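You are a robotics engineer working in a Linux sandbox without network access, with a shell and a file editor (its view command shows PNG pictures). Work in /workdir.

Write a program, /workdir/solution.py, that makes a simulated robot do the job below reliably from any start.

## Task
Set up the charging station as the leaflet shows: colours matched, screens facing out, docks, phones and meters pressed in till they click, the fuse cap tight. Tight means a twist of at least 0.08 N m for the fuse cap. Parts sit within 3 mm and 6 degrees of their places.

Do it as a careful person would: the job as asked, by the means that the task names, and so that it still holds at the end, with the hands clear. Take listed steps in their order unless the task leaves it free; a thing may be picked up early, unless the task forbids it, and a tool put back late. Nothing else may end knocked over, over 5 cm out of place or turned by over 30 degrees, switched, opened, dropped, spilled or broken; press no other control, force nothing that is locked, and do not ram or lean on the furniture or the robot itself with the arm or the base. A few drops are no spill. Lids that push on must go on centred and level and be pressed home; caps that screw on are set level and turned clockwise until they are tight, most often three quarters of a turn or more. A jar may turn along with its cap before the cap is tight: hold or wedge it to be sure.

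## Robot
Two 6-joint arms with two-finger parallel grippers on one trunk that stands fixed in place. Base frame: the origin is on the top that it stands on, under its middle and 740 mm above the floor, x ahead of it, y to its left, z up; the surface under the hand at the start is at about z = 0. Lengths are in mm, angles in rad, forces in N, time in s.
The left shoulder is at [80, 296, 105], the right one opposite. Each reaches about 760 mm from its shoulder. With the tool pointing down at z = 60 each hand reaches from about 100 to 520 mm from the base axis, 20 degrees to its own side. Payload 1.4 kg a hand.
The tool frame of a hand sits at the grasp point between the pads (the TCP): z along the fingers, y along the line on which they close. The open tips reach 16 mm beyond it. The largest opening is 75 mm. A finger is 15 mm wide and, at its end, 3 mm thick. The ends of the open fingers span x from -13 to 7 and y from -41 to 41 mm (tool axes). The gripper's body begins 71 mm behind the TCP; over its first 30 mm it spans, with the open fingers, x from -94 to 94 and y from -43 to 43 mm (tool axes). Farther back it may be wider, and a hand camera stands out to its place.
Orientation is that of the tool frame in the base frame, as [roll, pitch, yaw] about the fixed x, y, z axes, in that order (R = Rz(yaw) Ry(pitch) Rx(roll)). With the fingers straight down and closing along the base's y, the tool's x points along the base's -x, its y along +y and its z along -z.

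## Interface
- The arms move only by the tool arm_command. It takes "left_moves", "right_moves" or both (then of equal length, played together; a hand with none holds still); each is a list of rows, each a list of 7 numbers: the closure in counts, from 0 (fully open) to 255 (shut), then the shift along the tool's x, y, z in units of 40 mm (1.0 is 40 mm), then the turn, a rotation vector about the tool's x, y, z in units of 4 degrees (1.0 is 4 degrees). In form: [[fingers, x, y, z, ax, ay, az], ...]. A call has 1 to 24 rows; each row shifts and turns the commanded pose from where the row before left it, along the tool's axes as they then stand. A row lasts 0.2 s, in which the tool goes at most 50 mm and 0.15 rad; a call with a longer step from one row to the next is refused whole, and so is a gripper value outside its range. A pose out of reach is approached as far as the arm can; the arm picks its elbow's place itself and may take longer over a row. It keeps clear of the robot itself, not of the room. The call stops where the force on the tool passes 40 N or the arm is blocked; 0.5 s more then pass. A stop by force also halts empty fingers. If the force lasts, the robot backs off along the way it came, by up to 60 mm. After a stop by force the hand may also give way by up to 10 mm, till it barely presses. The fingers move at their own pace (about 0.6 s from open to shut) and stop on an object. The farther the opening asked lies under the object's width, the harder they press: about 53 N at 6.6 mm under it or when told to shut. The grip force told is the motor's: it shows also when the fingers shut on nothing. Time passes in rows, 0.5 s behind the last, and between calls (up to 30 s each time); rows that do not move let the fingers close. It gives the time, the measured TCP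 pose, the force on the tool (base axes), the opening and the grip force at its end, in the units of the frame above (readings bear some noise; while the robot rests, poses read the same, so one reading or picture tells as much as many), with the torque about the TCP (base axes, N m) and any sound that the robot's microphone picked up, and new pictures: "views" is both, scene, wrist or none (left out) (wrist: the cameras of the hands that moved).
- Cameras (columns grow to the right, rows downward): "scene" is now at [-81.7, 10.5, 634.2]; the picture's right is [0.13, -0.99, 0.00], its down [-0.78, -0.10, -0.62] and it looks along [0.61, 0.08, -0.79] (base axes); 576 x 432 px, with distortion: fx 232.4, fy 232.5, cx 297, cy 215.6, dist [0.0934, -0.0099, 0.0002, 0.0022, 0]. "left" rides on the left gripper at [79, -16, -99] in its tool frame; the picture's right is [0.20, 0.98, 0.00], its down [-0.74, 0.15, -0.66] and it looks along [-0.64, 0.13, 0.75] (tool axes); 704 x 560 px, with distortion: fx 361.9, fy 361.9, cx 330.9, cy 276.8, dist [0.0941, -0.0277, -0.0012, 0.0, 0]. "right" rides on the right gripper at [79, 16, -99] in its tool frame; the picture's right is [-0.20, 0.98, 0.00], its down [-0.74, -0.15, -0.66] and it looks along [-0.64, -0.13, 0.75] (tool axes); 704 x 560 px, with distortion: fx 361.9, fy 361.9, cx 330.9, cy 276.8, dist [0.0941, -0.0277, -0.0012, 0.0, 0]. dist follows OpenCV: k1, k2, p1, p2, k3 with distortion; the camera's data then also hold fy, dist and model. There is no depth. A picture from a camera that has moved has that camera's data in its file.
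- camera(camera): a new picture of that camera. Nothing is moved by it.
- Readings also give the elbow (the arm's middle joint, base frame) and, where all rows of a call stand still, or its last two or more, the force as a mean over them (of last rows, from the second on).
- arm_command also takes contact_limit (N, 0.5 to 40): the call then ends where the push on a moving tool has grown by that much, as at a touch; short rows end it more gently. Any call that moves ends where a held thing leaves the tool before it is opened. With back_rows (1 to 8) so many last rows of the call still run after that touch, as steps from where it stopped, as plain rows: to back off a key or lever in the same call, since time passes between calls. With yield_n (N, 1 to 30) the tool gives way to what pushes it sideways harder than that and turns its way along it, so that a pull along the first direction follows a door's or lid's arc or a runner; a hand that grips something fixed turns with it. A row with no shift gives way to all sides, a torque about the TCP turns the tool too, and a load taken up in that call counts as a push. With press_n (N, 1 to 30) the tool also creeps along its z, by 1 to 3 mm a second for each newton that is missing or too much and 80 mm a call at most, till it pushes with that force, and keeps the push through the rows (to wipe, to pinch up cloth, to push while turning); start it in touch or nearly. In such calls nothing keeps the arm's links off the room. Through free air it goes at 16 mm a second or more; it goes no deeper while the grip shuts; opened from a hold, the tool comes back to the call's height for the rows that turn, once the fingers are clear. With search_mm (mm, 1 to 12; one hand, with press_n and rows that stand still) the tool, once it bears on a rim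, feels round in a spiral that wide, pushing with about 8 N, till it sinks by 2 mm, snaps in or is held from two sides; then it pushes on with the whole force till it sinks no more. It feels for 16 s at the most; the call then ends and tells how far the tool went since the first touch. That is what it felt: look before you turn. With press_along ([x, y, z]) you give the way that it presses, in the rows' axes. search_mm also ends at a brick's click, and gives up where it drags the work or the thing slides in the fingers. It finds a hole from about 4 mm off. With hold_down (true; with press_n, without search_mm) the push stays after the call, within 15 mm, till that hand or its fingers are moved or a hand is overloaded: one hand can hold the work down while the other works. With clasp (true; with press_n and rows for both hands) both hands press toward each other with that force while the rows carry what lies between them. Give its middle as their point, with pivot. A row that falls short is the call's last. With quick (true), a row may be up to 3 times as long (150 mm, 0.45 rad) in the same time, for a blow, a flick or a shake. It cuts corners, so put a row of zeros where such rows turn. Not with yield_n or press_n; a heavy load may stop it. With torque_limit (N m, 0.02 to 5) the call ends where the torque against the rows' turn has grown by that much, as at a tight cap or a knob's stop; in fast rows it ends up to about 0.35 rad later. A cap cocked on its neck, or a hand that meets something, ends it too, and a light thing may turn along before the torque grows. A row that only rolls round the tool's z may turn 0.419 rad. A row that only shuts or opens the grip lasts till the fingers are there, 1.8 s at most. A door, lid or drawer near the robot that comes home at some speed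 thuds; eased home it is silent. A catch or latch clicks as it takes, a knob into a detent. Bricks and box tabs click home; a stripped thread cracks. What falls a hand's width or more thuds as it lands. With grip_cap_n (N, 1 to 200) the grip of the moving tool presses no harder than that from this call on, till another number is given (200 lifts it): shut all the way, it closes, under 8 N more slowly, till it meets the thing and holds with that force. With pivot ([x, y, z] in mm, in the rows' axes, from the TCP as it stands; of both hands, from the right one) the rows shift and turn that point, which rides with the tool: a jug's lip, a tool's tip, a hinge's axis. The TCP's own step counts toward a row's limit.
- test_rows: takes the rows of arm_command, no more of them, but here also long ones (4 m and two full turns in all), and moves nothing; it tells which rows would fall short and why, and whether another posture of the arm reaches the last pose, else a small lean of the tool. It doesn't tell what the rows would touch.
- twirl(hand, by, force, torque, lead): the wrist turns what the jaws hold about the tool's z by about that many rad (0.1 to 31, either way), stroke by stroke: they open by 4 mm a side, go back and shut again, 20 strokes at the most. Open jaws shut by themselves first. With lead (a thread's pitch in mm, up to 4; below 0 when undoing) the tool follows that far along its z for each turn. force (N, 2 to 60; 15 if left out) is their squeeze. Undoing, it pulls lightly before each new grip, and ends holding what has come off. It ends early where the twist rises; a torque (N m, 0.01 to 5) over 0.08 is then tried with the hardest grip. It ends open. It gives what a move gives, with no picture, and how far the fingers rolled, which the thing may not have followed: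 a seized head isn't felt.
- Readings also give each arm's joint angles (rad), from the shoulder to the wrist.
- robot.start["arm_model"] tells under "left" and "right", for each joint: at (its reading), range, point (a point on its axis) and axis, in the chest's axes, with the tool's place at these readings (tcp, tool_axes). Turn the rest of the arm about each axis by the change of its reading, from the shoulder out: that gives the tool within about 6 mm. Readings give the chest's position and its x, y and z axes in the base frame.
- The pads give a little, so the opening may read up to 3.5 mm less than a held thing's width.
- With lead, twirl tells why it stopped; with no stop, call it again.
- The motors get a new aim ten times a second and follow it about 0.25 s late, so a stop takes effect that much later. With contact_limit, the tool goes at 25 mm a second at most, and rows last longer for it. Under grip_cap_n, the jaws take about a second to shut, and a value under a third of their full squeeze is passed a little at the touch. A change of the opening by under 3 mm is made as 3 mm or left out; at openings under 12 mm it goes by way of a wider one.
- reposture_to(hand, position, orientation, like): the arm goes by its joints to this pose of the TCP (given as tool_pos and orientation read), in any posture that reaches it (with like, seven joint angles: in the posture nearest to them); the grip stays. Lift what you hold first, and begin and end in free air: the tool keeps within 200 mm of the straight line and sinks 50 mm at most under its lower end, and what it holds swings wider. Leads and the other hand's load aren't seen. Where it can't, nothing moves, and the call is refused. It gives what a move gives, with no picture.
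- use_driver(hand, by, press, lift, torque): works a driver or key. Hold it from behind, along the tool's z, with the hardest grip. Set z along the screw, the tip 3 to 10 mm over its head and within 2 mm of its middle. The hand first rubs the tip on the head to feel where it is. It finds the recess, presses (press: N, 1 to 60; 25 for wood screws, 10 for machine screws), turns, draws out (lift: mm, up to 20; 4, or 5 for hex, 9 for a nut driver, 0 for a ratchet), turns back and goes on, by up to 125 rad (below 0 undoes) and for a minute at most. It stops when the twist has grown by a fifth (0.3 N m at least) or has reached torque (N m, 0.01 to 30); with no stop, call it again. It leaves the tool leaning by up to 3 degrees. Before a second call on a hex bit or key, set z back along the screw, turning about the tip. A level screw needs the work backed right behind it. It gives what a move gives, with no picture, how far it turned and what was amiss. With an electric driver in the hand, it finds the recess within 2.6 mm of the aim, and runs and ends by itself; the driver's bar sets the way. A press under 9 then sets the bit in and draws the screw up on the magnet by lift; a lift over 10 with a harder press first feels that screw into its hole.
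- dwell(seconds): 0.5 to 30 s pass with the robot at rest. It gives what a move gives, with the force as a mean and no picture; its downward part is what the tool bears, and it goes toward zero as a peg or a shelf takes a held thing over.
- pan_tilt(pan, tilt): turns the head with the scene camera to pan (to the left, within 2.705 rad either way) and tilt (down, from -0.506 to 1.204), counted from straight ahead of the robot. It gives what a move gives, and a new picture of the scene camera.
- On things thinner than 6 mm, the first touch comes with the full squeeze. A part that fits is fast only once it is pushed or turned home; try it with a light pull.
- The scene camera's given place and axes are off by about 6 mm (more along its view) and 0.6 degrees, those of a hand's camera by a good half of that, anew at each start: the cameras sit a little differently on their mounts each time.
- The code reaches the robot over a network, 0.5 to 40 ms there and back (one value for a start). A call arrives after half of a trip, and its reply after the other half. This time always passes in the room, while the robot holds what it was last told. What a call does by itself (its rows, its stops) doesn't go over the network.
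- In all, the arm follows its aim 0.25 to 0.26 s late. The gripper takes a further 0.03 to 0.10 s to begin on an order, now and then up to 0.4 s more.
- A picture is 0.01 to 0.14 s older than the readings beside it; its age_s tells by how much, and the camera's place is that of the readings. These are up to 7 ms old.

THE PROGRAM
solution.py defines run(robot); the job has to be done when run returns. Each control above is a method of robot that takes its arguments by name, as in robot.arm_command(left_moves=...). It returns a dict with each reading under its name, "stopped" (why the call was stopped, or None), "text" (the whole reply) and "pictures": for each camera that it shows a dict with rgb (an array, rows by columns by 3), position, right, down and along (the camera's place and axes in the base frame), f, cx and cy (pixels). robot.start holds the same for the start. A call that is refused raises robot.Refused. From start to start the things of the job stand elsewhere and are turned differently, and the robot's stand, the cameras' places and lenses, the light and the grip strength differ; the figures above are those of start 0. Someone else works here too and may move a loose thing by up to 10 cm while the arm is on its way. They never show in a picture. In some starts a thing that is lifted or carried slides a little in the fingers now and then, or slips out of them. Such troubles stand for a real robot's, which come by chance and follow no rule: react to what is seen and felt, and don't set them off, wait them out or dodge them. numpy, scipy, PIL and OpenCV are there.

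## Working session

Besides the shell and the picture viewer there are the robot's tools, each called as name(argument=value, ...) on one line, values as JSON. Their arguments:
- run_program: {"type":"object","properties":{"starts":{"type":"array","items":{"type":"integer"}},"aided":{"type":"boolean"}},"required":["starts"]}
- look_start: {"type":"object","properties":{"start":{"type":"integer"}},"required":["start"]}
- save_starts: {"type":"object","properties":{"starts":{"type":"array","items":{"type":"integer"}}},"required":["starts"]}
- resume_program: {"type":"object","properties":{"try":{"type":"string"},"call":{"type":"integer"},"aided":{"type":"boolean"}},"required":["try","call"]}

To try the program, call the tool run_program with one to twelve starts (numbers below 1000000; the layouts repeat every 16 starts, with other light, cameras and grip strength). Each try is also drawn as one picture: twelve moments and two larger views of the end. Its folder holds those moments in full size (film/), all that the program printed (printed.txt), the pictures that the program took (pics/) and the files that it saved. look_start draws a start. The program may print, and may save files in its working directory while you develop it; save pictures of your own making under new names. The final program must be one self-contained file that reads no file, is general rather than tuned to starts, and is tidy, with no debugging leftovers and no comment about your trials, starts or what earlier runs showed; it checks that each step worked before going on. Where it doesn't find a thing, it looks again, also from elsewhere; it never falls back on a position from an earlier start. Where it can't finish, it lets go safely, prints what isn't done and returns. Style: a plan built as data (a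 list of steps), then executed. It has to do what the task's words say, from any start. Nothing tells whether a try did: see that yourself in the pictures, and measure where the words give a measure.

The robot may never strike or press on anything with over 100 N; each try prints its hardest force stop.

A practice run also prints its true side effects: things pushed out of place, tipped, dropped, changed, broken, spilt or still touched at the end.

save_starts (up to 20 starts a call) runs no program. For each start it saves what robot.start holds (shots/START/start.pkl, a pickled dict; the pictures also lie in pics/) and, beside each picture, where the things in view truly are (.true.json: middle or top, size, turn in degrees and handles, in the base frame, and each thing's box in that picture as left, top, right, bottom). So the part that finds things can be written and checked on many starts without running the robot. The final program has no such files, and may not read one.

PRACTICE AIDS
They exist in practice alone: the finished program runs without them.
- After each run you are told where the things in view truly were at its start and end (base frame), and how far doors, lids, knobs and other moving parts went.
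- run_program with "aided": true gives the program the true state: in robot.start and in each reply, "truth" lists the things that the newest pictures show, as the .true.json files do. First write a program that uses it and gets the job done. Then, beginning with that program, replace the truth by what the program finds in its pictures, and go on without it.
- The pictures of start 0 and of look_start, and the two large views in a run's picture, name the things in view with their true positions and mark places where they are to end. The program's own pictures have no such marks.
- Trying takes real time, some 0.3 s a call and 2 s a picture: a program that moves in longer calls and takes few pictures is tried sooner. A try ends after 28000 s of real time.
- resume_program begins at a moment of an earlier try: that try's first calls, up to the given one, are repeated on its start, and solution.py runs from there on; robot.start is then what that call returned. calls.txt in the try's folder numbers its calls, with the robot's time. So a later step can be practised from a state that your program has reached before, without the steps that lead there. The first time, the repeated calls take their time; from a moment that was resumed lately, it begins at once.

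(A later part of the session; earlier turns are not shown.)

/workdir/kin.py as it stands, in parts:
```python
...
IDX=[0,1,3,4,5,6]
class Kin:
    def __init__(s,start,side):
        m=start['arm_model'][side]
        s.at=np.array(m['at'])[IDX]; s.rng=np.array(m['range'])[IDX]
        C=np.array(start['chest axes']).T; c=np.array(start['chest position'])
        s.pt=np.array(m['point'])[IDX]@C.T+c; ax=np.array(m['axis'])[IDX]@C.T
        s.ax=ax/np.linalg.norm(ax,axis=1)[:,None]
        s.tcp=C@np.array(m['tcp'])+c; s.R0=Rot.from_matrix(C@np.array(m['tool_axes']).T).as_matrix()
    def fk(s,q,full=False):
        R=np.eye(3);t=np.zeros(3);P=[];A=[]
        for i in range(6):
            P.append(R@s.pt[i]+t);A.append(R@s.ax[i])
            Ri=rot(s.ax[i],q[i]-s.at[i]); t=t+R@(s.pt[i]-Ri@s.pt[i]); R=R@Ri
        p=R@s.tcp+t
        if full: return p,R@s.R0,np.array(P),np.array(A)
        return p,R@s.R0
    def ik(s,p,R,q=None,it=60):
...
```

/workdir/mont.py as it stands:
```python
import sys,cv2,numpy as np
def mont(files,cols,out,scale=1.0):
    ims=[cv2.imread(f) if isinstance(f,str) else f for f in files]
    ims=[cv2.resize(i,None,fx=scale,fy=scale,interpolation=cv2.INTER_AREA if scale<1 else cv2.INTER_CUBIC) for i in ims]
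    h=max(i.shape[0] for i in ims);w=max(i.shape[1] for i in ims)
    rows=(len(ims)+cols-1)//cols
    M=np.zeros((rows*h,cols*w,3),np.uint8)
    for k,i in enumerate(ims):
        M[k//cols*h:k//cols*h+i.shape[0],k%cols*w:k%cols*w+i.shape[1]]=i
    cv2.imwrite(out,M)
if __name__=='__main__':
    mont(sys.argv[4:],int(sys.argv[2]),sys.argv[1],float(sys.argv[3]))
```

```bash
cd /workdir; ls runs/003_start0 runs/003_start0/pics | tr '\n' ' '; head -c 2500 runs/003_start0/printed.txt; cut -c1-200 runs/003_start0/calls.txt | head -12
```

```text
runs/003_start0: calls.txt film film.png log.pkl pics printed.txt solution.py  runs/003_start0/pics: 000_left.json 000_left.png 000_right.json 000_right.png 000_scene.json 000_scene.png 005_right.json 005_right.png 007_right.json 007_right.png 008_right.json 008_right.png 009_right.json 009_right.png 010_right.json 010_right.png 012_right.json 012_right.png 013_right.json 013_right.png 014_right.json 014_right.png 016_right.json 016_right.png 017_right.json 017_right.png 017_scene.json 017_scene.png 022_left.json 022_left.png 024_left.json 024_left.png 025_left.json 025_left.png 026_left.json 026_left.png 028_left.json 028_left.png /workdir/runs/003_start0 True 3.13.15 (main, Aug  5 2026, 12:25:43) [GCC 15.3.0] 2
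still right t0.8 rt1.3 cmd [ 398.3 -294.6  121.9] err [0.  0.3 0. ] [ 0.1 -0.  -0. ] F [-0.8, 0.7, 0.4] gap 75.0 
still right t1.5 rt1.1 cmd [ 398.3 -294.6  121.9] err [0.  0.3 0. ] [ 0.1 -0.  -0. ] F [0.7, 0.2, -0.1] gap 75.0 
still right t2.2 rt1.2 cmd [ 398.3 -294.6  121.9] err [0.  0.3 0. ] [ 0.1 -0.  -0. ] F [0.2, -0.1, -0.3] gap 75.0 
clock: 2.2
left_tool_pos: [388.5, 220.8, 150.0]
left_orientation: [-3.133, -0.007, 3.136]
left_contact_force: [-0.1, 0.8, -0.4]
left_mean force: [0.01, 0.0, 0.03]
left_moment: [-0.01, -0.02, 0.02]
left_finger_gap: 75.0
left_grip_force: 0.1
left_joint angles: [0.206, 0.447, 0.0, 1.176, 1.522, 1.562, 0.201]
left_elbow: [191.1, 271.8, 343.0]
right_tool_pos: [398.3, -294.3, 121.9]
right_orientation: [3.131, -0.021, 3.136]
right_contact_force: [0.2, -0.1, -0.3]
right_mean force: [-0.39, -0.29, 0.1]
right_moment: [0.02, 0.04, -0.02]
right_finger_gap: 75.0
right_grip_force: 0.0
right_joint angles: [0.01, 0.454, 0.0, 1.283, 1.426, 1.56, 0.014]
right_elbow: [196.0, -299.0, 342.0]
right joints allow a turn about the tool's z of: [2.094, -2.094]
chest position: [0.1, -0.0, 105.0]
chest axes: [[1.0, 0.0, 0.0], [0.0, 1.0, 0.0], [0.0, 0.0, 1.0]]
head pan, tilt: [0.133, 0.904]
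 right t3.6 rt2.2 cmd [ 380. -295.  200.] err [-2.9 -0.2  1.4] [0.6 1.1 0. ] F [1.8, 0.0, 1.8] gap 75.0 
leaf right t5.9 rt4.2 cmd [ 400. -130.  300.] err [-5.5 -3.1 -4.5] [-0.5  0.9  0.4] F [-1.1, -1.9, -1.5] gap 75.0 
leaf right t7.7 rt3.8 cmd [470. -60. 330.] err [-2.5 -3.1 -1.1] [-0.4  0.4  0.5] F [-2.6, -2.1, -2.7] gap 0.0 
leaf right t8.8 rt2.5 cmd [470.  60. 330.] err [  0.  -38.3   5.8] [ 1.4 -0.9 -0.6] F [-1.2, -1.5, -1.4] gap 0.0 
leaf right t10.5 rt3.5 cmd [490.  60. 230.] err [ -2.3 -39.9 -13.6] [-1.1  1.4 -2. ] F [2.2, 1.5, 1.1] gap 0.0 
leaf right t12.3 rt3.6 cmd [490. -60. 230.] err [ -4.4 -41.1  -7.5] [-0.5  1.  -2.3] F [2.7, 2.2, 1.9] gap 0.0 
leaf right t13.8 rt2.9 cmd [450. -20. 200.] err [ -2.5 -39.2  -8.6] [-0.9  1.1 -0.9] F [3.2, 1.9, 1.5] gap 74.9 
station right t16.0 rt3.5 cmd [420. -60. 150.] err [ -6.4 -40.2   0.1] [-0.5 -0.9 -1.1] F [-3.2, -1.4, -2.2] gap 74.9 
station right t17.5 rt2.6 cmd [ 440. -100.  110.] err [ -5.8 -40.2   2.9] [-0.  -1.2 -2. ] F [-3.3, -0.7, -1.5] gap 74.9 
tray right t19.5 rt3.4 cmd [ 300. -100.  150.] err [ -1.5 -33.8  -1.7] [ 0.9 -0.2 -1.1] F [1.5, 1.2, 1.0] gap 74.9 
tray right t21.0 rt3.9 cmd [ 240. -120.  120.] err [ -5.9 -31 0.8 s arm_command
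2 1.5 s arm_command
3 2.2 s arm_command
4 3.6 s arm_command
5 5.9 s arm_command
6 7.7 s arm_command
7 8.8 s arm_command
8 10.5 s arm_command
9 12.3 s arm_command
10 13.8 s arm_command
11 16.0 s arm_command
12 17.5 s arm_command
```

```bash
cd /workdir; python3 - <<'E'
import cv2
from mont import mont
f=lambda n:cv2.rotate(cv2.imread(f'runs/003_start0/pics/{n}.png'),cv2.ROTATE_180)
mont([f(n) for n in ['005_right','007_right','009_right','010_right']],2,'v/a.png')
mont([f(n) for n in ['013_right','014_right','016_right','017_right']],2,'v/b.png')
mont([f(n) for n in ['022_left','024_left','025_left','028_left']],2,'v/c.png')
E
```

```text
(no output)
```

View /workdir/v/a.png

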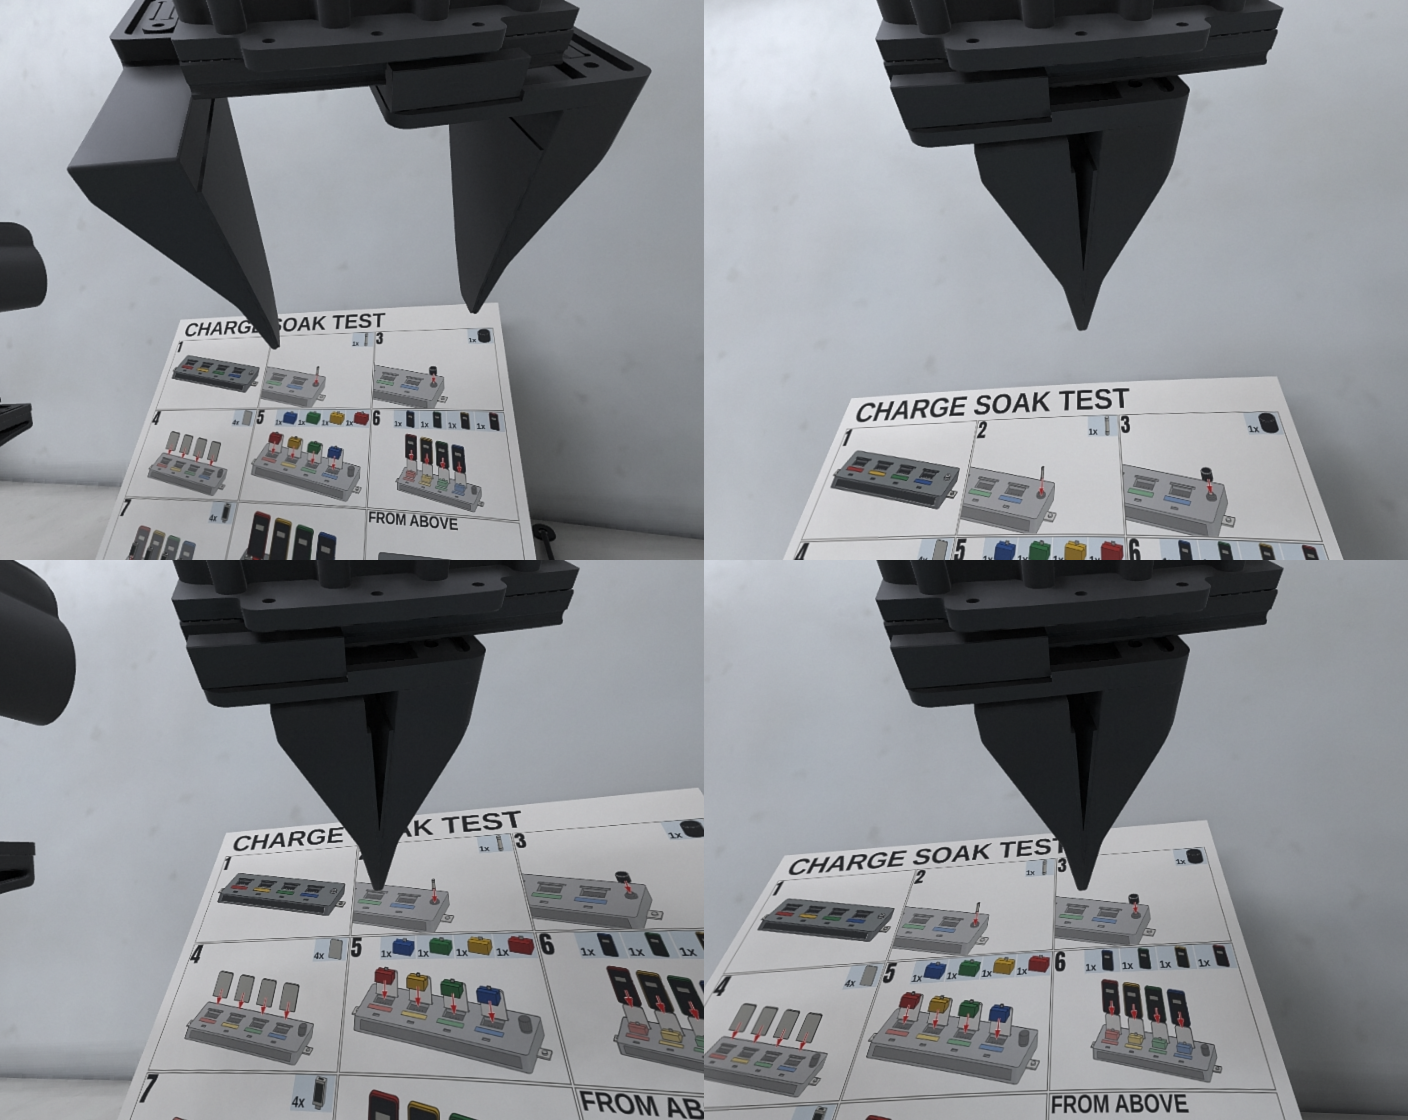

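View /workdir/v/b.png

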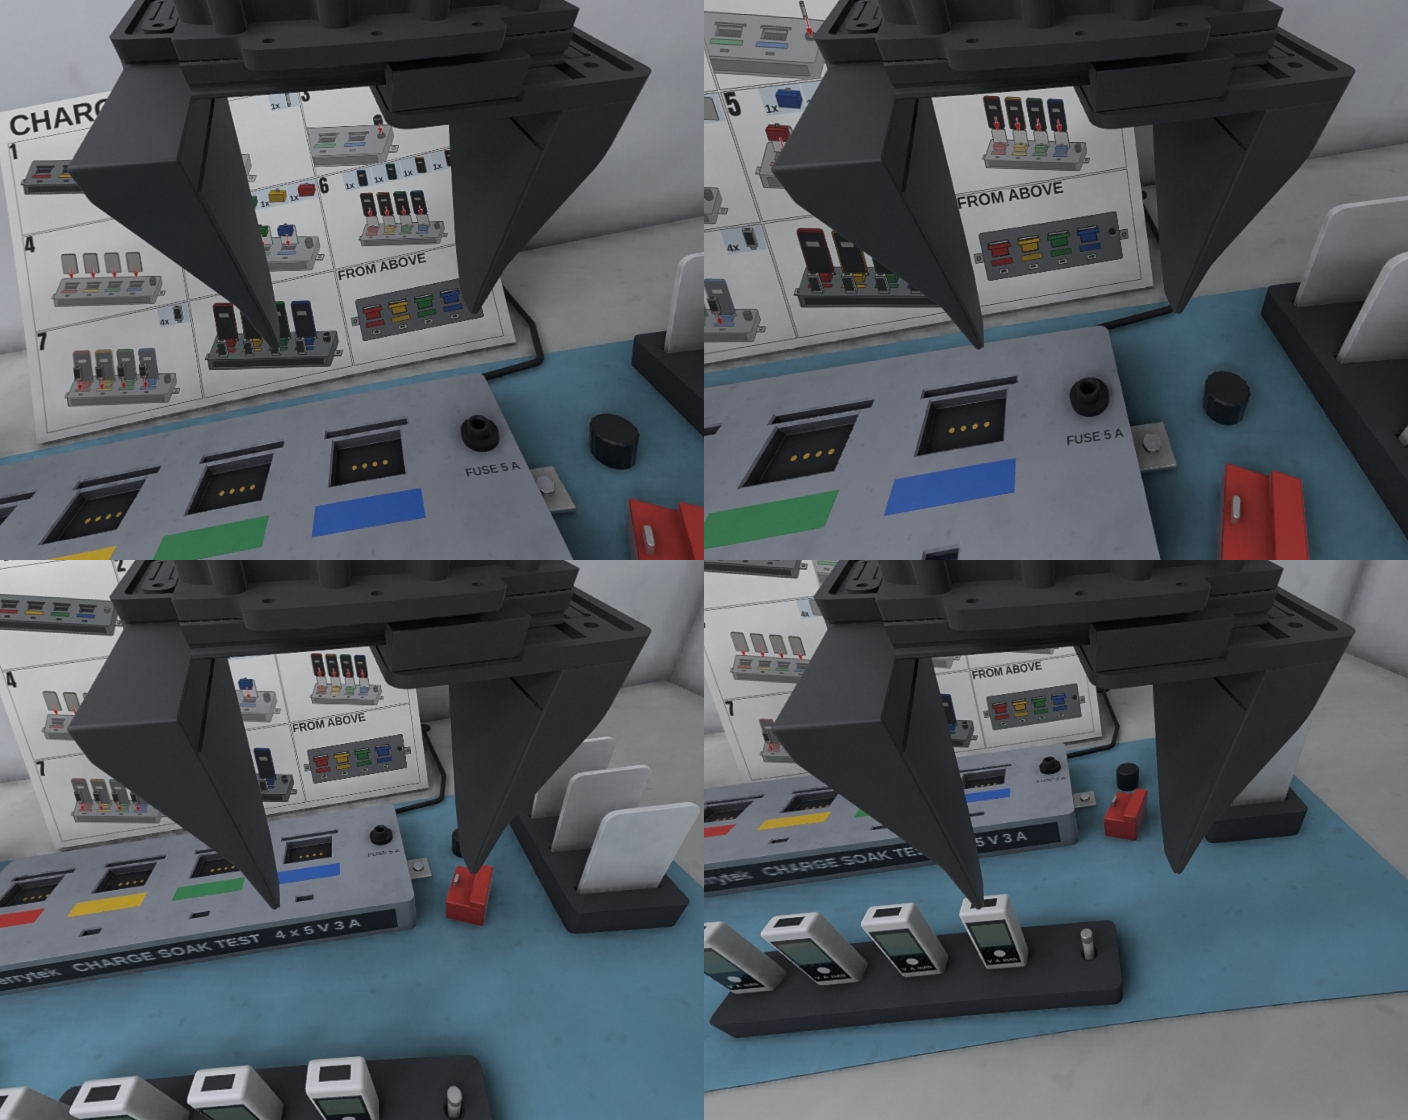

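View /workdir/v/c.png

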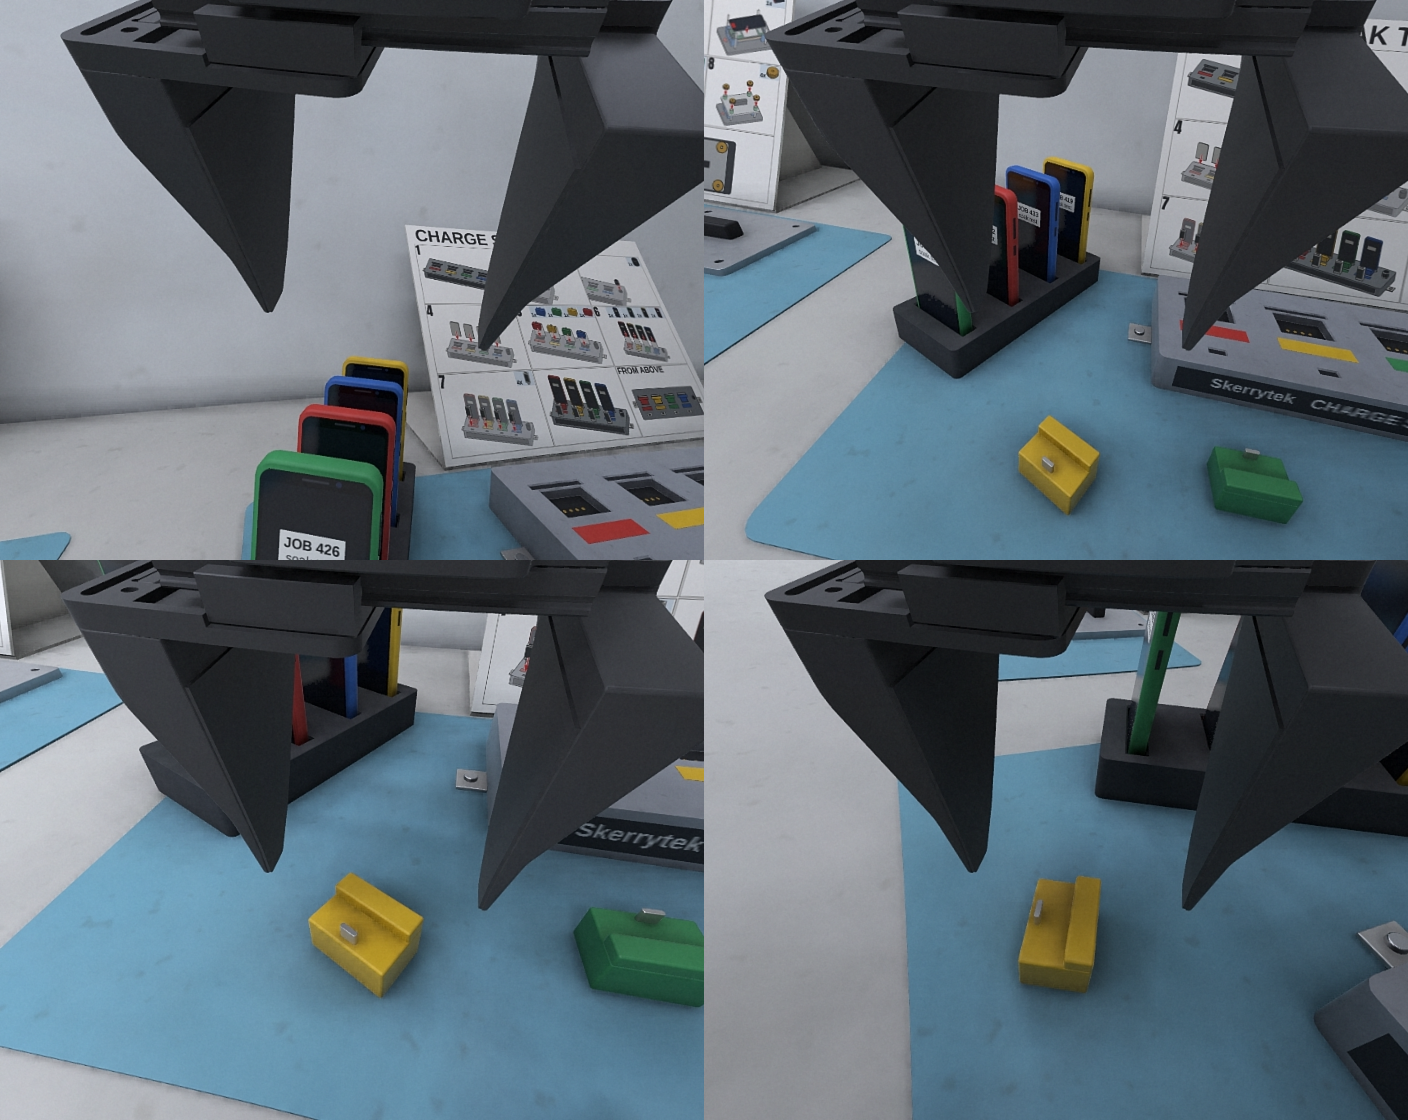

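```bash
cd /workdir; python3 - <<'E'
import cv2
from mont import mont
f=lambda n:cv2.rotate(cv2.imread(f'runs/003_start0/pics/{n}.png'),cv2.ROTATE_180)
a=f('009_right')[360:520,340:560]; b=f('014_right')[190:300,260:440]; c=f('012_right')
d=f('014_right')[340:560,180:620]
mont([cv2.resize(a,None,fx=3.2,fy=3.2,interpolation=cv2.INTER_CUBIC),cv2.resize(b,None,fx=4,fy=4,interpolation=cv2.INTER_CUBIC),c,cv2.resize(d[:,:300],None,fx=2.4,fy=2.4,interpolation=cv2.INTER_CUBIC)],2,'v/a.png')
E
```

```text
(no output)
```

View /workdir/v/a.png

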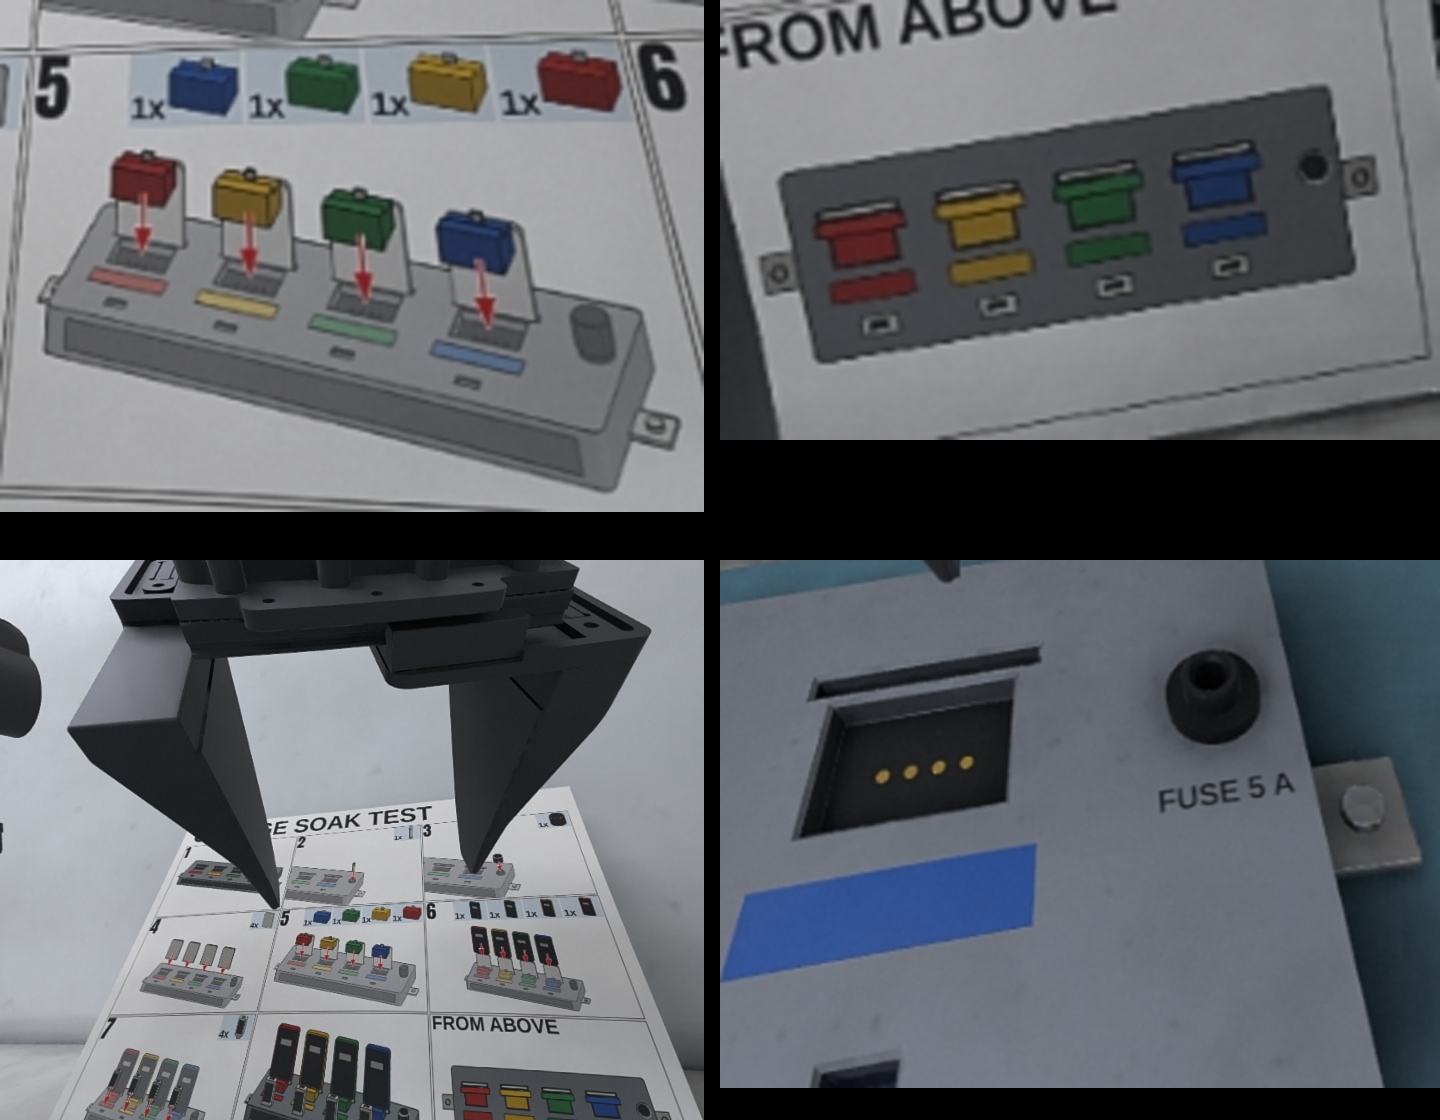

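View /workdir/runs/003_start0/film.png

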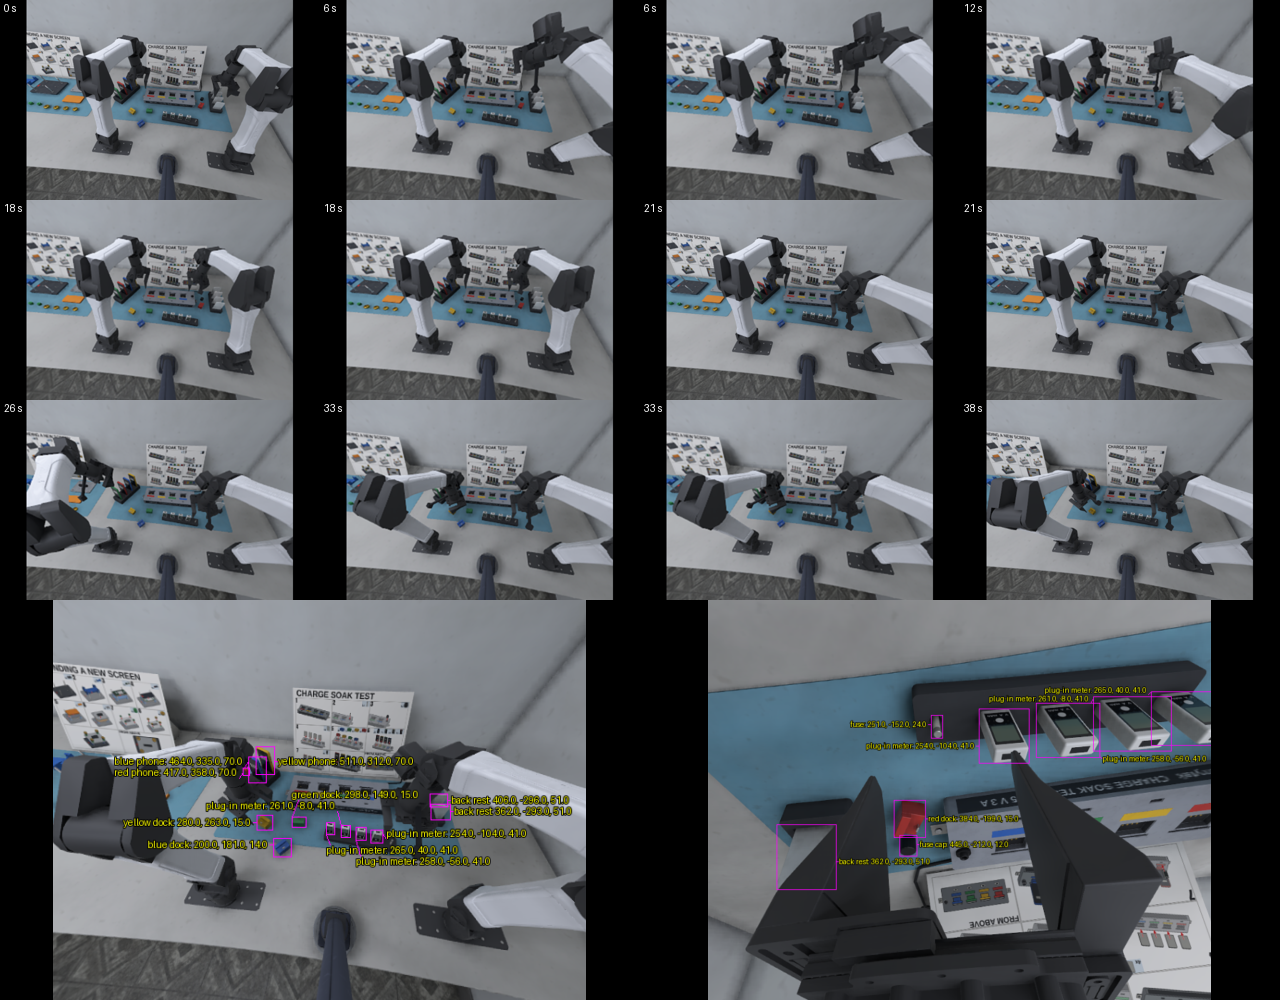

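```bash
cd /workdir; ls runs/003_start0/film; python3 - <<'E'
import pickle
L=pickle.load(open('runs/003_start0/log.pkl','rb'))
seen=set()
for tag,side,p,R,rep in L:
    for t in rep.get('truth',[]) if isinstance(rep.get('truth'),list) else rep.get('truth',{}).get('things',[]):
        if t['name'] not in seen: seen.add(t['name']);print(t)
print(L[6][4].keys())
print(L[6][4]['text'])
print(L[5][4]['text'][-700:])
E
```

```text
00_0s.png
01_6s.png
02_6s.png
03_12s.png
04_18s.png
05_18s.png
06_21s.png
07_21s.png
08_26s.png
09_33s.png
10_33s.png
11_38s.png
{'name': 'back rest', 'centre': [362.0, -293.0, 51.0], 'size': [50.0, 4.0, 85.0], 'yaw': -93.0, 'tilt': 0, 'foot_top_z': [8.0, 93.0]}
{'name': 'red dock', 'centre': [384.0, -199.0, 15.0], 'size': [40.0, 28.0, 26.0], 'yaw': -26.0, 'tilt': 0, 'foot_top_z': [2.0, 29.0]}
{'name': 'red phone', 'centre': [417.0, 358.0, 70.0], 'size': [58.0, 10.0, 124.0], 'yaw': -116.0, 'tilt': 0, 'foot_top_z': [8.0, 132.0]}
{'name': 'plug-in meter', 'centre': [265.0, 40.0, 41.0], 'size': [24.0, 12.0, 62.0], 'yaw': -94.0, 'tilt': 0, 'foot_top_z': [10.0, 72.0]}
{'name': 'yellow dock', 'centre': [280.0, 263.0, 15.0], 'size': [40.0, 28.0, 26.0], 'yaw': 63.0, 'tilt': 0, 'foot_top_z': [2.0, 29.0]}
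{'name': 'yellow phone', 'centre': [511.0, 312.0, 70.0], 'size': [58.0, 10.0, 124.0], 'yaw': -116.0, 'tilt': 0, 'foot_top_z': [8.0, 132.0]}
{'name': 'green dock', 'centre': [298.0, 149.0, 15.0], 'size': [40.0, 28.0, 26.0], 'yaw': -87.0, 'tilt': 0, 'foot_top_z': [2.0, 29.0]}
{'name': 'green phone', 'centre': [371.0, 381.0, 70.0], 'size': [58.0, 10.0, 124.0], 'yaw': -116.0, 'tilt': 0, 'foot_top_z': [8.0, 132.0]}
{'name': 'blue dock', 'centre': [200.0, 181.0, 14.0], 'size': [40.0, 28.0, 26.0], 'yaw': 139.0, 'tilt': 3, 'foot_top_z': [0.0, 29.0]}
{'name': 'blue phone', 'centre': [464.0, 335.0, 70.0], 'size': [58.0, 10.0, 124.0], 'yaw': -116.0, 'tilt': 0, 'foot_top_z': [8.0, 132.0]}
{'name': 'fuse', 'centre': [251.0, -152.0, 24.0], 'size': [6.0, 6.0, 32.0], 'yaw': -94.0, 'tilt': 0, 'foot_top_z': [8.0, 40.0]}
{'name': 'fuse cap', 'centre': [445.0, -212.0, 12.0], 'size': [22.0, 21.0, 20.0], 'yaw': 149.0, 'tilt': 0, 'foot_top_z': [2.0, 22.0]}
dict_keys(['stopped', 'text', 'clock', 'left_tool_pos', 'left_orientation', 'left_contact_force', 'left_moment', 'left_finger_gap', 'left_grip_force', 'left_joint angles', 'left_elbow', 'right_tool_pos', 'right_orientation', 'right_contact_force', 'right_moment', 'right_finger_gap', 'right_grip_force', 'right_joint angles', 'right_elbow', 'right hand out of reach, approached as far as the arm can', "right joints allow a turn about the tool's z of", 'chest position', 'chest axes', 'head pan, tilt', 'truth', 'pictures'])
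clock: 8.8
left_tool_pos: [388.4, 220.8, 150.0]
left_orientation: [-3.133, -0.007, 3.136]
left_contact_force: [-0.7, -0.2, 0.4]
left_moment: [-0.01, 0.0, 0.04]
left_finger_gap: 75.0
left_grip_force: 0.0
left_joint angles: [0.206, 0.447, 0.0, 1.176, 1.522, 1.562, 0.201]
left_elbow: [191.1, 272.8, 343.0]
right_tool_pos: [470.0, 21.7, 335.8]
right_orientation: [3.105, 1.034, -2.922]
right_contact_force: [-1.2, -1.5, -1.4]
right_moment: [-0.01, 0.0, 0.05]
right_finger_gap: 0.0
right_grip_force: 37.1
right_joint angles: [0.777, 0.67, 0.0, 0.298, 1.203, 2.007, 0.304]
right_elbow: [190.9, -171.1, 312.2]
right hand out of reach, approached as far as the arm can: row 3 (row 3: the arm can't take that pose from this posture; short by 11.0 mm and 0.0 rad)
right joints allow a turn about the tool's z of: [0.175, 0.0]
chest position: [0.1, -0.0, 105.0]
chest axes: [[1.0, 0.0, 0.0], [0.0, 1.0, 0.0], [0.0, 0.0, 1.0]]
head pan, tilt: [0.133, 0.904]
 [-0.01, 0.03, -0.01]
left_finger_gap: 75.0
left_grip_force: 0.1
left_joint angles: [0.206, 0.447, 0.0, 1.176, 1.522, 1.562, 0.201]
left_elbow: [191.1, 271.8, 343.0]
right_tool_pos: [467.5, -63.1, 328.9]
right_orientation: [-3.131, 1.004, -2.95]
right_contact_force: [-2.6, -2.1, -2.7]
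right_mean force: [-1.96, -1.9, -2.73]
right_moment: [0.01, 0.0, 0.06]
right_finger_gap: 0.0
right_grip_force: 37.3
right_joint angles: [0.635, 0.281, 0.0, 0.944, 0.963, 1.951, 0.251]
right_elbow: [134.8, -245.0, 359.0]
right joints allow a turn about the tool's z of: [1.745, -2.269]
chest position: [0.1, -0.0, 105.0]
chest axes: [[1.0, 0.0, 0.0], [0.0, 1.0, 0.0], [0.0, 0.0, 1.0]]
head pan, tilt: [0.133, 0.904]
```

```bash
cd /workdir; cat > vis.py <<'E'
import numpy as np,cv2,json,pickle
from scipy.spatial.transform import Rotation as Rot
class Cam:
    def __init__(s,p):
        s.rgb=p.get('rgb');s.K=np.array([[p['f'],0,p['cx']],[0,p.get('fy',p['f']),p['cy']],[0,0,1]]);s.d=np.array(p.get('dist',np.zeros(5)),float)
        s.R=Rot.from_matrix(np.array([p['right'],p['down'],p['along']]).T).as_matrix();s.t=np.array(p['position'],float)
    @staticmethod
    def load(base):
        p=json.load(open(base+'.json'));p['rgb']=cv2.imread(base+'.png')[...,::-1].copy();return Cam(p)
    def projc(s,Q):
        x=Q[...,0]/Q[...,2];y=Q[...,1]/Q[...,2];r2=x*x+y*y;k1,k2,p1,p2,k3=s.d
        g=1+r2*(k1+r2*(k2+r2*k3))
        return np.stack([s.K[0,0]*(x*g+2*p1*x*y+p2*(r2+2*x*x))+s.K[0,2],s.K[1,1]*(y*g+p1*(r2+2*y*y)+2*p2*x*y)+s.K[1,2]],-1)
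    def proj(s,P): return s.projc((np.asarray(P,float)-s.t)@s.R)
    def rayc(s,uv):
        u=cv2.undistortPointsIter(np.asarray(uv,float).reshape(-1,1,2),s.K,s.d,None,None,(3,30,1e-9))[:,0]
        return np.c_[u,np.ones(len(u))]
    def plane(s,uv,z):
        r=s.rayc(uv)@s.R.T;return s.t+r*((z-s.t[2])/r[:,2])[:,None]
    def ortho(s,x0,x1,y0,y1,z,res=1.,T=None):
        xs=np.arange(x1,x0,-res);ys=np.arange(y1,y0,-res)
        P=np.stack([*np.meshgrid(xs,ys,indexing='ij'),np.full((len(xs),len(ys)),float(z))],-1)
        if T is not None:P=P@T[:3,:3].T+T[:3,3]
        Q=(P-s.t)@s.R;uv=s.projc(Q).astype(np.float32);uv[(Q[...,2]<1)|(np.hypot(Q[...,0],Q[...,1])>1.7*Q[...,2])]=-9
        return cv2.remap(s.rgb,uv[...,0],uv[...,1],cv2.INTER_CUBIC)
def save(n,im):cv2.imwrite(f'/workdir/v/{n}.png',np.ascontiguousarray(im[...,::-1]))
E
python3 - <<'E'
from vis import *
from mont import mont
ims=[]
for i in range(16):
    c=Cam.load(f'shots/{i}/pics/000_scene');o=c.ortho(300,620,-320,440,32,2).copy()
    for x in (400,500):cv2.line(o,(0,(620-x)//2),(400,(620-x)//2),(255,0,255),1)
    for y in range(-300,401,100):cv2.line(o,((440-y)//2,0),((440-y)//2,160),(255,255,0) if y==0 else (255,0,255),1)
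    cv2.putText(o,str(i),(2,14),0,.5,(255,255,0),2)
    ims.append(o[...,::-1].copy())
mont(ims,4,'v/a.png')
for i in range(0,16,3):
    d=pickle.load(open(f'shots/{i}/start.pkl','rb'))
    for k in('left','right','scene'):
        p=d['pictures'][k];print(i,k,p['f'],p['fy'],p['cx'],p['cy'],p['dist'],p['rgb'].shape)
    print(d['chest position'],d['arm_model']['right']['point'][0])
E
```

```text
0 left 361.9 361.9 330.9 276.8 [ 0.0941 -0.0277 -0.0012  0.      0.    ] (560, 704, 3)
0 right 361.9 361.9 330.9 276.8 [ 0.0941 -0.0277 -0.0012  0.      0.    ] (560, 704, 3)
0 scene 232.4 232.5 297.0 215.6 [ 0.0934 -0.0099  0.0002  0.0022  0.    ] (432, 576, 3)
[0.1, -0.0, 105.0] [60.0, -300.0, -40.9]
3 left 361.9 361.9 330.9 276.8 [ 0.0941 -0.0277 -0.0012  0.      0.    ] (560, 704, 3)
3 right 361.9 361.9 330.9 276.8 [ 0.0941 -0.0277 -0.0012  0.      0.    ] (560, 704, 3)
3 scene 280.2 280.3 297.0 215.6 [ 0.0934 -0.0099  0.0002  0.0022  0.    ] (432, 576, 3)
[-0.2, 0.2, 104.9] [60.0, -300.0, -40.9]
6 left 361.9 361.9 330.9 276.8 [ 0.0941 -0.0277 -0.0012  0.      0.    ] (560, 704, 3)
6 right 361.9 361.9 330.9 276.8 [ 0.0941 -0.0277 -0.0012  0.      0.    ] (560, 704, 3)
6 scene 280.4 280.5 297.0 215.6 [ 0.0934 -0.0099  0.0002  0.0022  0.    ] (432, 576, 3)
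[0.0, 0.1, 105.0] [60.0, -300.0, -40.9]
9 left 361.9 361.9 330.9 276.8 [ 0.0941 -0.0277 -0.0012  0.      0.    ] (560, 704, 3)
9 right 361.9 361.9 330.9 276.8 [ 0.0941 -0.0277 -0.0012  0.      0.    ] (560, 704, 3)
9 scene 282.6 282.7 297.0 215.6 [ 0.0934 -0.0099  0.0002  0.0022  0.    ] (432, 576, 3)
[0.0, 0.1, 105.2] [60.0, -300.0, -40.9]
12 left 361.9 361.9 330.9 276.8 [ 0.0941 -0.0277 -0.0012  0.      0.    ] (560, 704, 3)
12 right 361.9 361.9 330.9 276.8 [ 0.0941 -0.0277 -0.0012  0.      0.    ] (560, 704, 3)
12 scene 260.1 260.2 297.0 215.6 [ 0.0934 -0.0099  0.0002  0.0022  0.    ] (432, 576, 3)
[-0.1, -0.1, 104.9] [60.0, -300.0, -40.9]
15 left 361.9 361.9 330.9 276.8 [ 0.0941 -0.0277 -0.0012  0.      0.    ] (560, 704, 3)
15 right 361.9 361.9 330.9 276.8 [ 0.0941 -0.0277 -0.0012  0.      0.    ] (560, 704, 3)
15 scene 208.8 208.9 297.0 215.6 [ 0.0934 -0.0099  0.0002  0.0022  0.    ] (432, 576, 3)
[0.1, 0.1, 105.0] [60.0, -300.0, -40.9]
```

View /workdir/v/a.png

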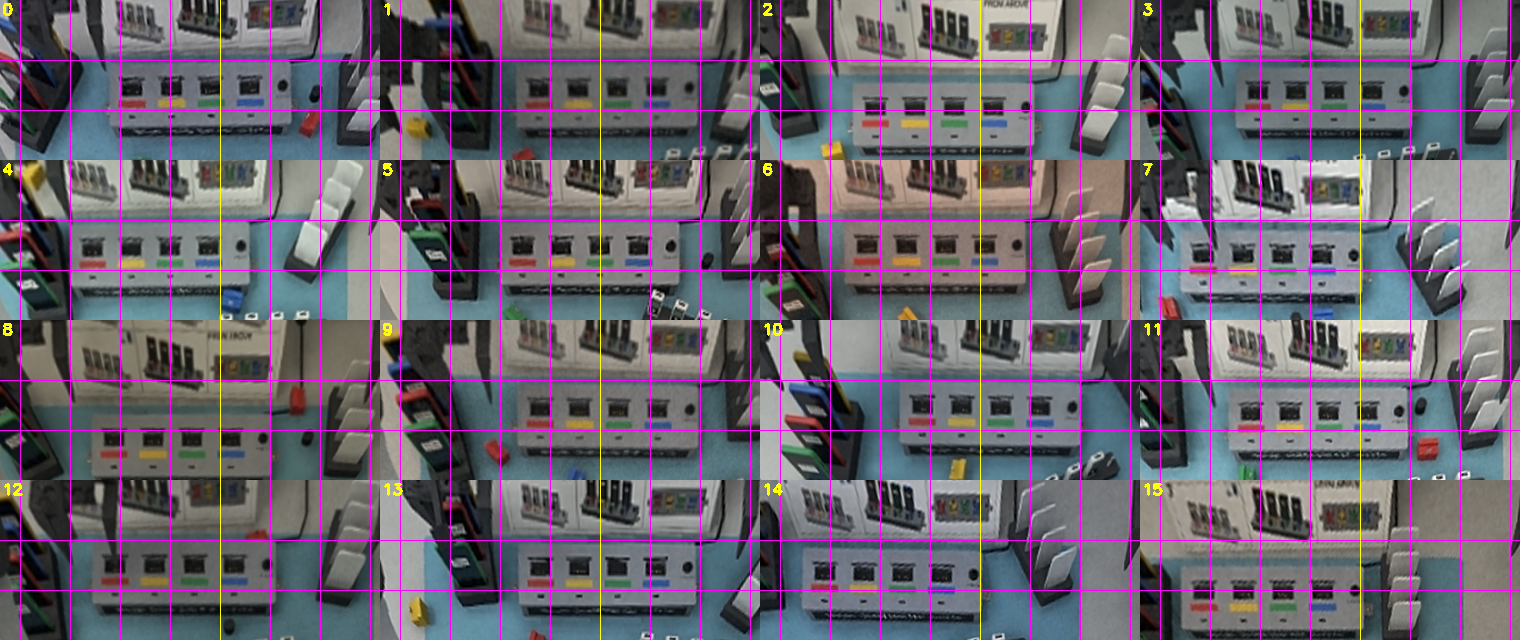

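```bash
cd /workdir; python3 - <<'E'
import pickle,numpy as np
from kin import *
np.set_printoptions(precision=1,suppress=True,linewidth=200)
d=pickle.load(open('shots/0/start.pkl','rb'))
L=pickle.load(open('runs/003_start0/log.pkl','rb'))
K={s:Kin(d,s) for s in('left','right')}
prev={s:K[s].at for s in K}
for i,(tag,side,p,R,rep) in enumerate(L):
    q=np.array(rep[side+'_joint angles'])[IDX]
    pp,RR=K[side].fk(q)
    Rr=Rot.from_euler('xyz',rep[side+'_orientation']).as_matrix()
    qc,e,m=K[side].ik(p,R,q)
    print(i,side,'fk err',pp-rep[side+'_tool_pos'],np.degrees(Rot.from_matrix(RR@Rr.T).as_rotvec()),'q-qc mrad',1000*(q-qc),'dq',1000*(q-prev[side]));prev[side]=q
for s in K: print(K[s].pt, K[s].rng)
E
```

```text
0 right fk err [-0.1  0.1  0.3] [-0.  -0.1  0.1] q-qc mrad [ 0.5 -1.7  0.9 -0.6 -1.8 -1.2] dq [ 0.8 -0.9 -0.5  0.8 -1.  -0.5]
1 right fk err [-0.1  0.1  0.3] [-0.  -0.1  0.1] q-qc mrad [ 0.5 -1.7  0.9 -0.6 -1.8 -1.2] dq [0. 0. 0. 0. 0. 0.]
2 right fk err [-0.1  0.1 -0.3] [-0.   0.   0.1] q-qc mrad [ 0.5  0.3  0.9 -0.6 -1.8 -1.2] dq [0. 2. 0. 0. 0. 0.]
3 right fk err [ 0.2 -0.4  0. ] [-0.  -0.  -0.1] q-qc mrad [ -7.2   9.2 -19.5  29.1 -11.   -1.7] dq [   0. -463.  256. -232.    7.    0.]
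4 right fk err [0.4 0.  0. ] [ 0. -0. -0.] q-qc mrad [ -2.9 -14.   21.3   9.3  -8.1  -6.5] dq [ 521.  -57. -153. -210.  203.  157.]
5 right fk err [ 0.2 -0.6 -0. ] [-0.  0.  0.] q-qc mrad [ -6.5 -13.3  16.6   3.4 -11.4 -10.1] dq [ 104.  347. -442.  -21.  181.   80.]
6 right fk err [ 0.4 -0.  -0.2] [0.  0.1 0. ] q-qc mrad [-61.6 -12.3 -69.2  61.2 -43.6 -20.1] dq [ 142.  389. -646.  240.   56.   53.]
7 right fk err [ 0.3 -0.2 -0.5] [ 0.  -0.1 -0.1] q-qc mrad [ -54.  -118.5  214.5  -70.6  -16.3   -8.4] dq [ -25. -258.  931. -617.    2.   -2.]
8 right fk err [ 0.3 -0.1  0.5] [ 0.  -0.1  0. ] q-qc mrad [-76.2 -84.1 114.7 -18.8 -30.8 -19.9] dq [-218. -297.  364. -108. -103.  -80.]
9 right fk err [ 0.2  0.  -0.3] [-0.   0.  -0.1] q-qc mrad [-73.7 -84.9 116.3 -19.1 -45.3 -35.8] dq [ 127.  -50.  177. -118.   16.    7.]
10 right fk err [ 0.4 -0.1 -0.2] [-0.  -0.1  0. ] q-qc mrad [ -73.9 -118.1  160.   -56.4   -8.9  -56.8] dq [-164.  192. -313.  626. -267.  265.]
11 right fk err [ 0.2  0.  -0.5] [0. 0. 0.] q-qc mrad [ -79.  -126.7  189.1  -82.3   -0.7  -44.6] dq [-129.  253. -239.  234.  -68.  -93.]
12 right fk err [-0.4  0.3 -0. ] [-0.  -0.   0.2] q-qc mrad [-93.  -91.  107.7 -30.8 -23.2 -73.9] dq [ 177. -465.  456.   21.   10.  159.]
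13 right fk err [ 0.1 -0.1 -0.1] [ 0.1 -0.   0.1] q-qc mrad [-104.8  -93.2   86.9   12.   -23.7  -80.8] dq [  64. -232.  333.  -77.   12.   68.]
14 right fk err [ 0.2 -0.3 -0.1] [ 0.  -0.  -0.1] q-qc mrad [-104.8  -93.2   86.9   12.   -21.7  -78.8] dq [0. 0. 0. 0. 2. 2.]
15 right fk err [ 0.3 -0.3  0. ] [ 0.  -0.  -0.1] q-qc mrad [-104.8  -93.2   86.9   12.   -21.7  -78.8] dq [0. 0. 0. 0. 0. 0.]
16 right fk err [ 0.3 -0.3  0. ] [ 0.  -0.  -0.1] q-qc mrad [-104.8  -93.2   86.9   12.   -21.7  -78.8] dq [0. 0. 0. 0. 0. 0.]
17 left fk err [-0.   0.  -0.1] [0. 0. 0.] q-qc mrad [ -7.5  10.2 -18.   34.6 -16.5 -11.3] dq [  55.2 -410.5  317.6 -307.4  105.5   32.8]
18 left fk err [0.2 0.  0.5] [-0.  -0.1 -0. ] q-qc mrad [ -0.3   1.5 -12.9 -17.   12.4  14.9] dq [-686. -325.  342. -142. -601. -964.]
19 left fk err [ 0.1 -0.2  0.2] [-0.  0.  0.] q-qc mrad [ -6.1  -8.6  -8.8 -13.8  -7.1 -15.2] dq [611.  -5. 108. 215. 531. 905.]
20 left fk err [ 0.   0.3 -0.2] [ 0.1  0.  -0. ] q-qc mrad [  7.8 -12.2  -6.9  10.5   9.3  10.9] dq [ -40.  295.  122. -223.  -17.  -25.]
21 left fk err [-0.3  0.1  0.1] [ 0.1  0.  -0. ] q-qc mrad [-4.2 11.9 -8.4  5.9  7.2 13.1] dq [ 150.  -26.   48.   -4.   -2. -883.]
22 left fk err [0.3 0.3 0.4] [ 0. -0.  0.] q-qc mrad [  4.8  14.9 -14.6  -3.9   9.3 -14.3] dq [-297.  -41.   35.   -7.    2. 1761.]
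[[ 60.1 300.   64.1]
 [ 79.7 295.9 105. ]
 [191.5 272.4 343. ]
 [434.  221.5 390. ]
 [472.3 213.5 315.8]
 [433.5 221.3 280.7]] [[-2.6  3. ]
 [-1.5  2.1]
 [ 0.   3.1]
 [-1.5  1.5]
 [ 0.   3.1]
 [-2.1  2.1]]
[[  60.1 -300.    64.1]
 [  80.1 -299.8  105. ]
 [ 195.6 -298.7  342.4]
 [ 447.1 -296.4  361.2]
 [ 485.1 -296.   286.4]
 [ 444.9 -296.1  251.9]] [[-2.6  3. ]
 [-1.5  2.1]
 [ 0.   3.1]
 [-1.5  1.5]
 [ 0.   3.1]
 [-2.1  2.1]]
```

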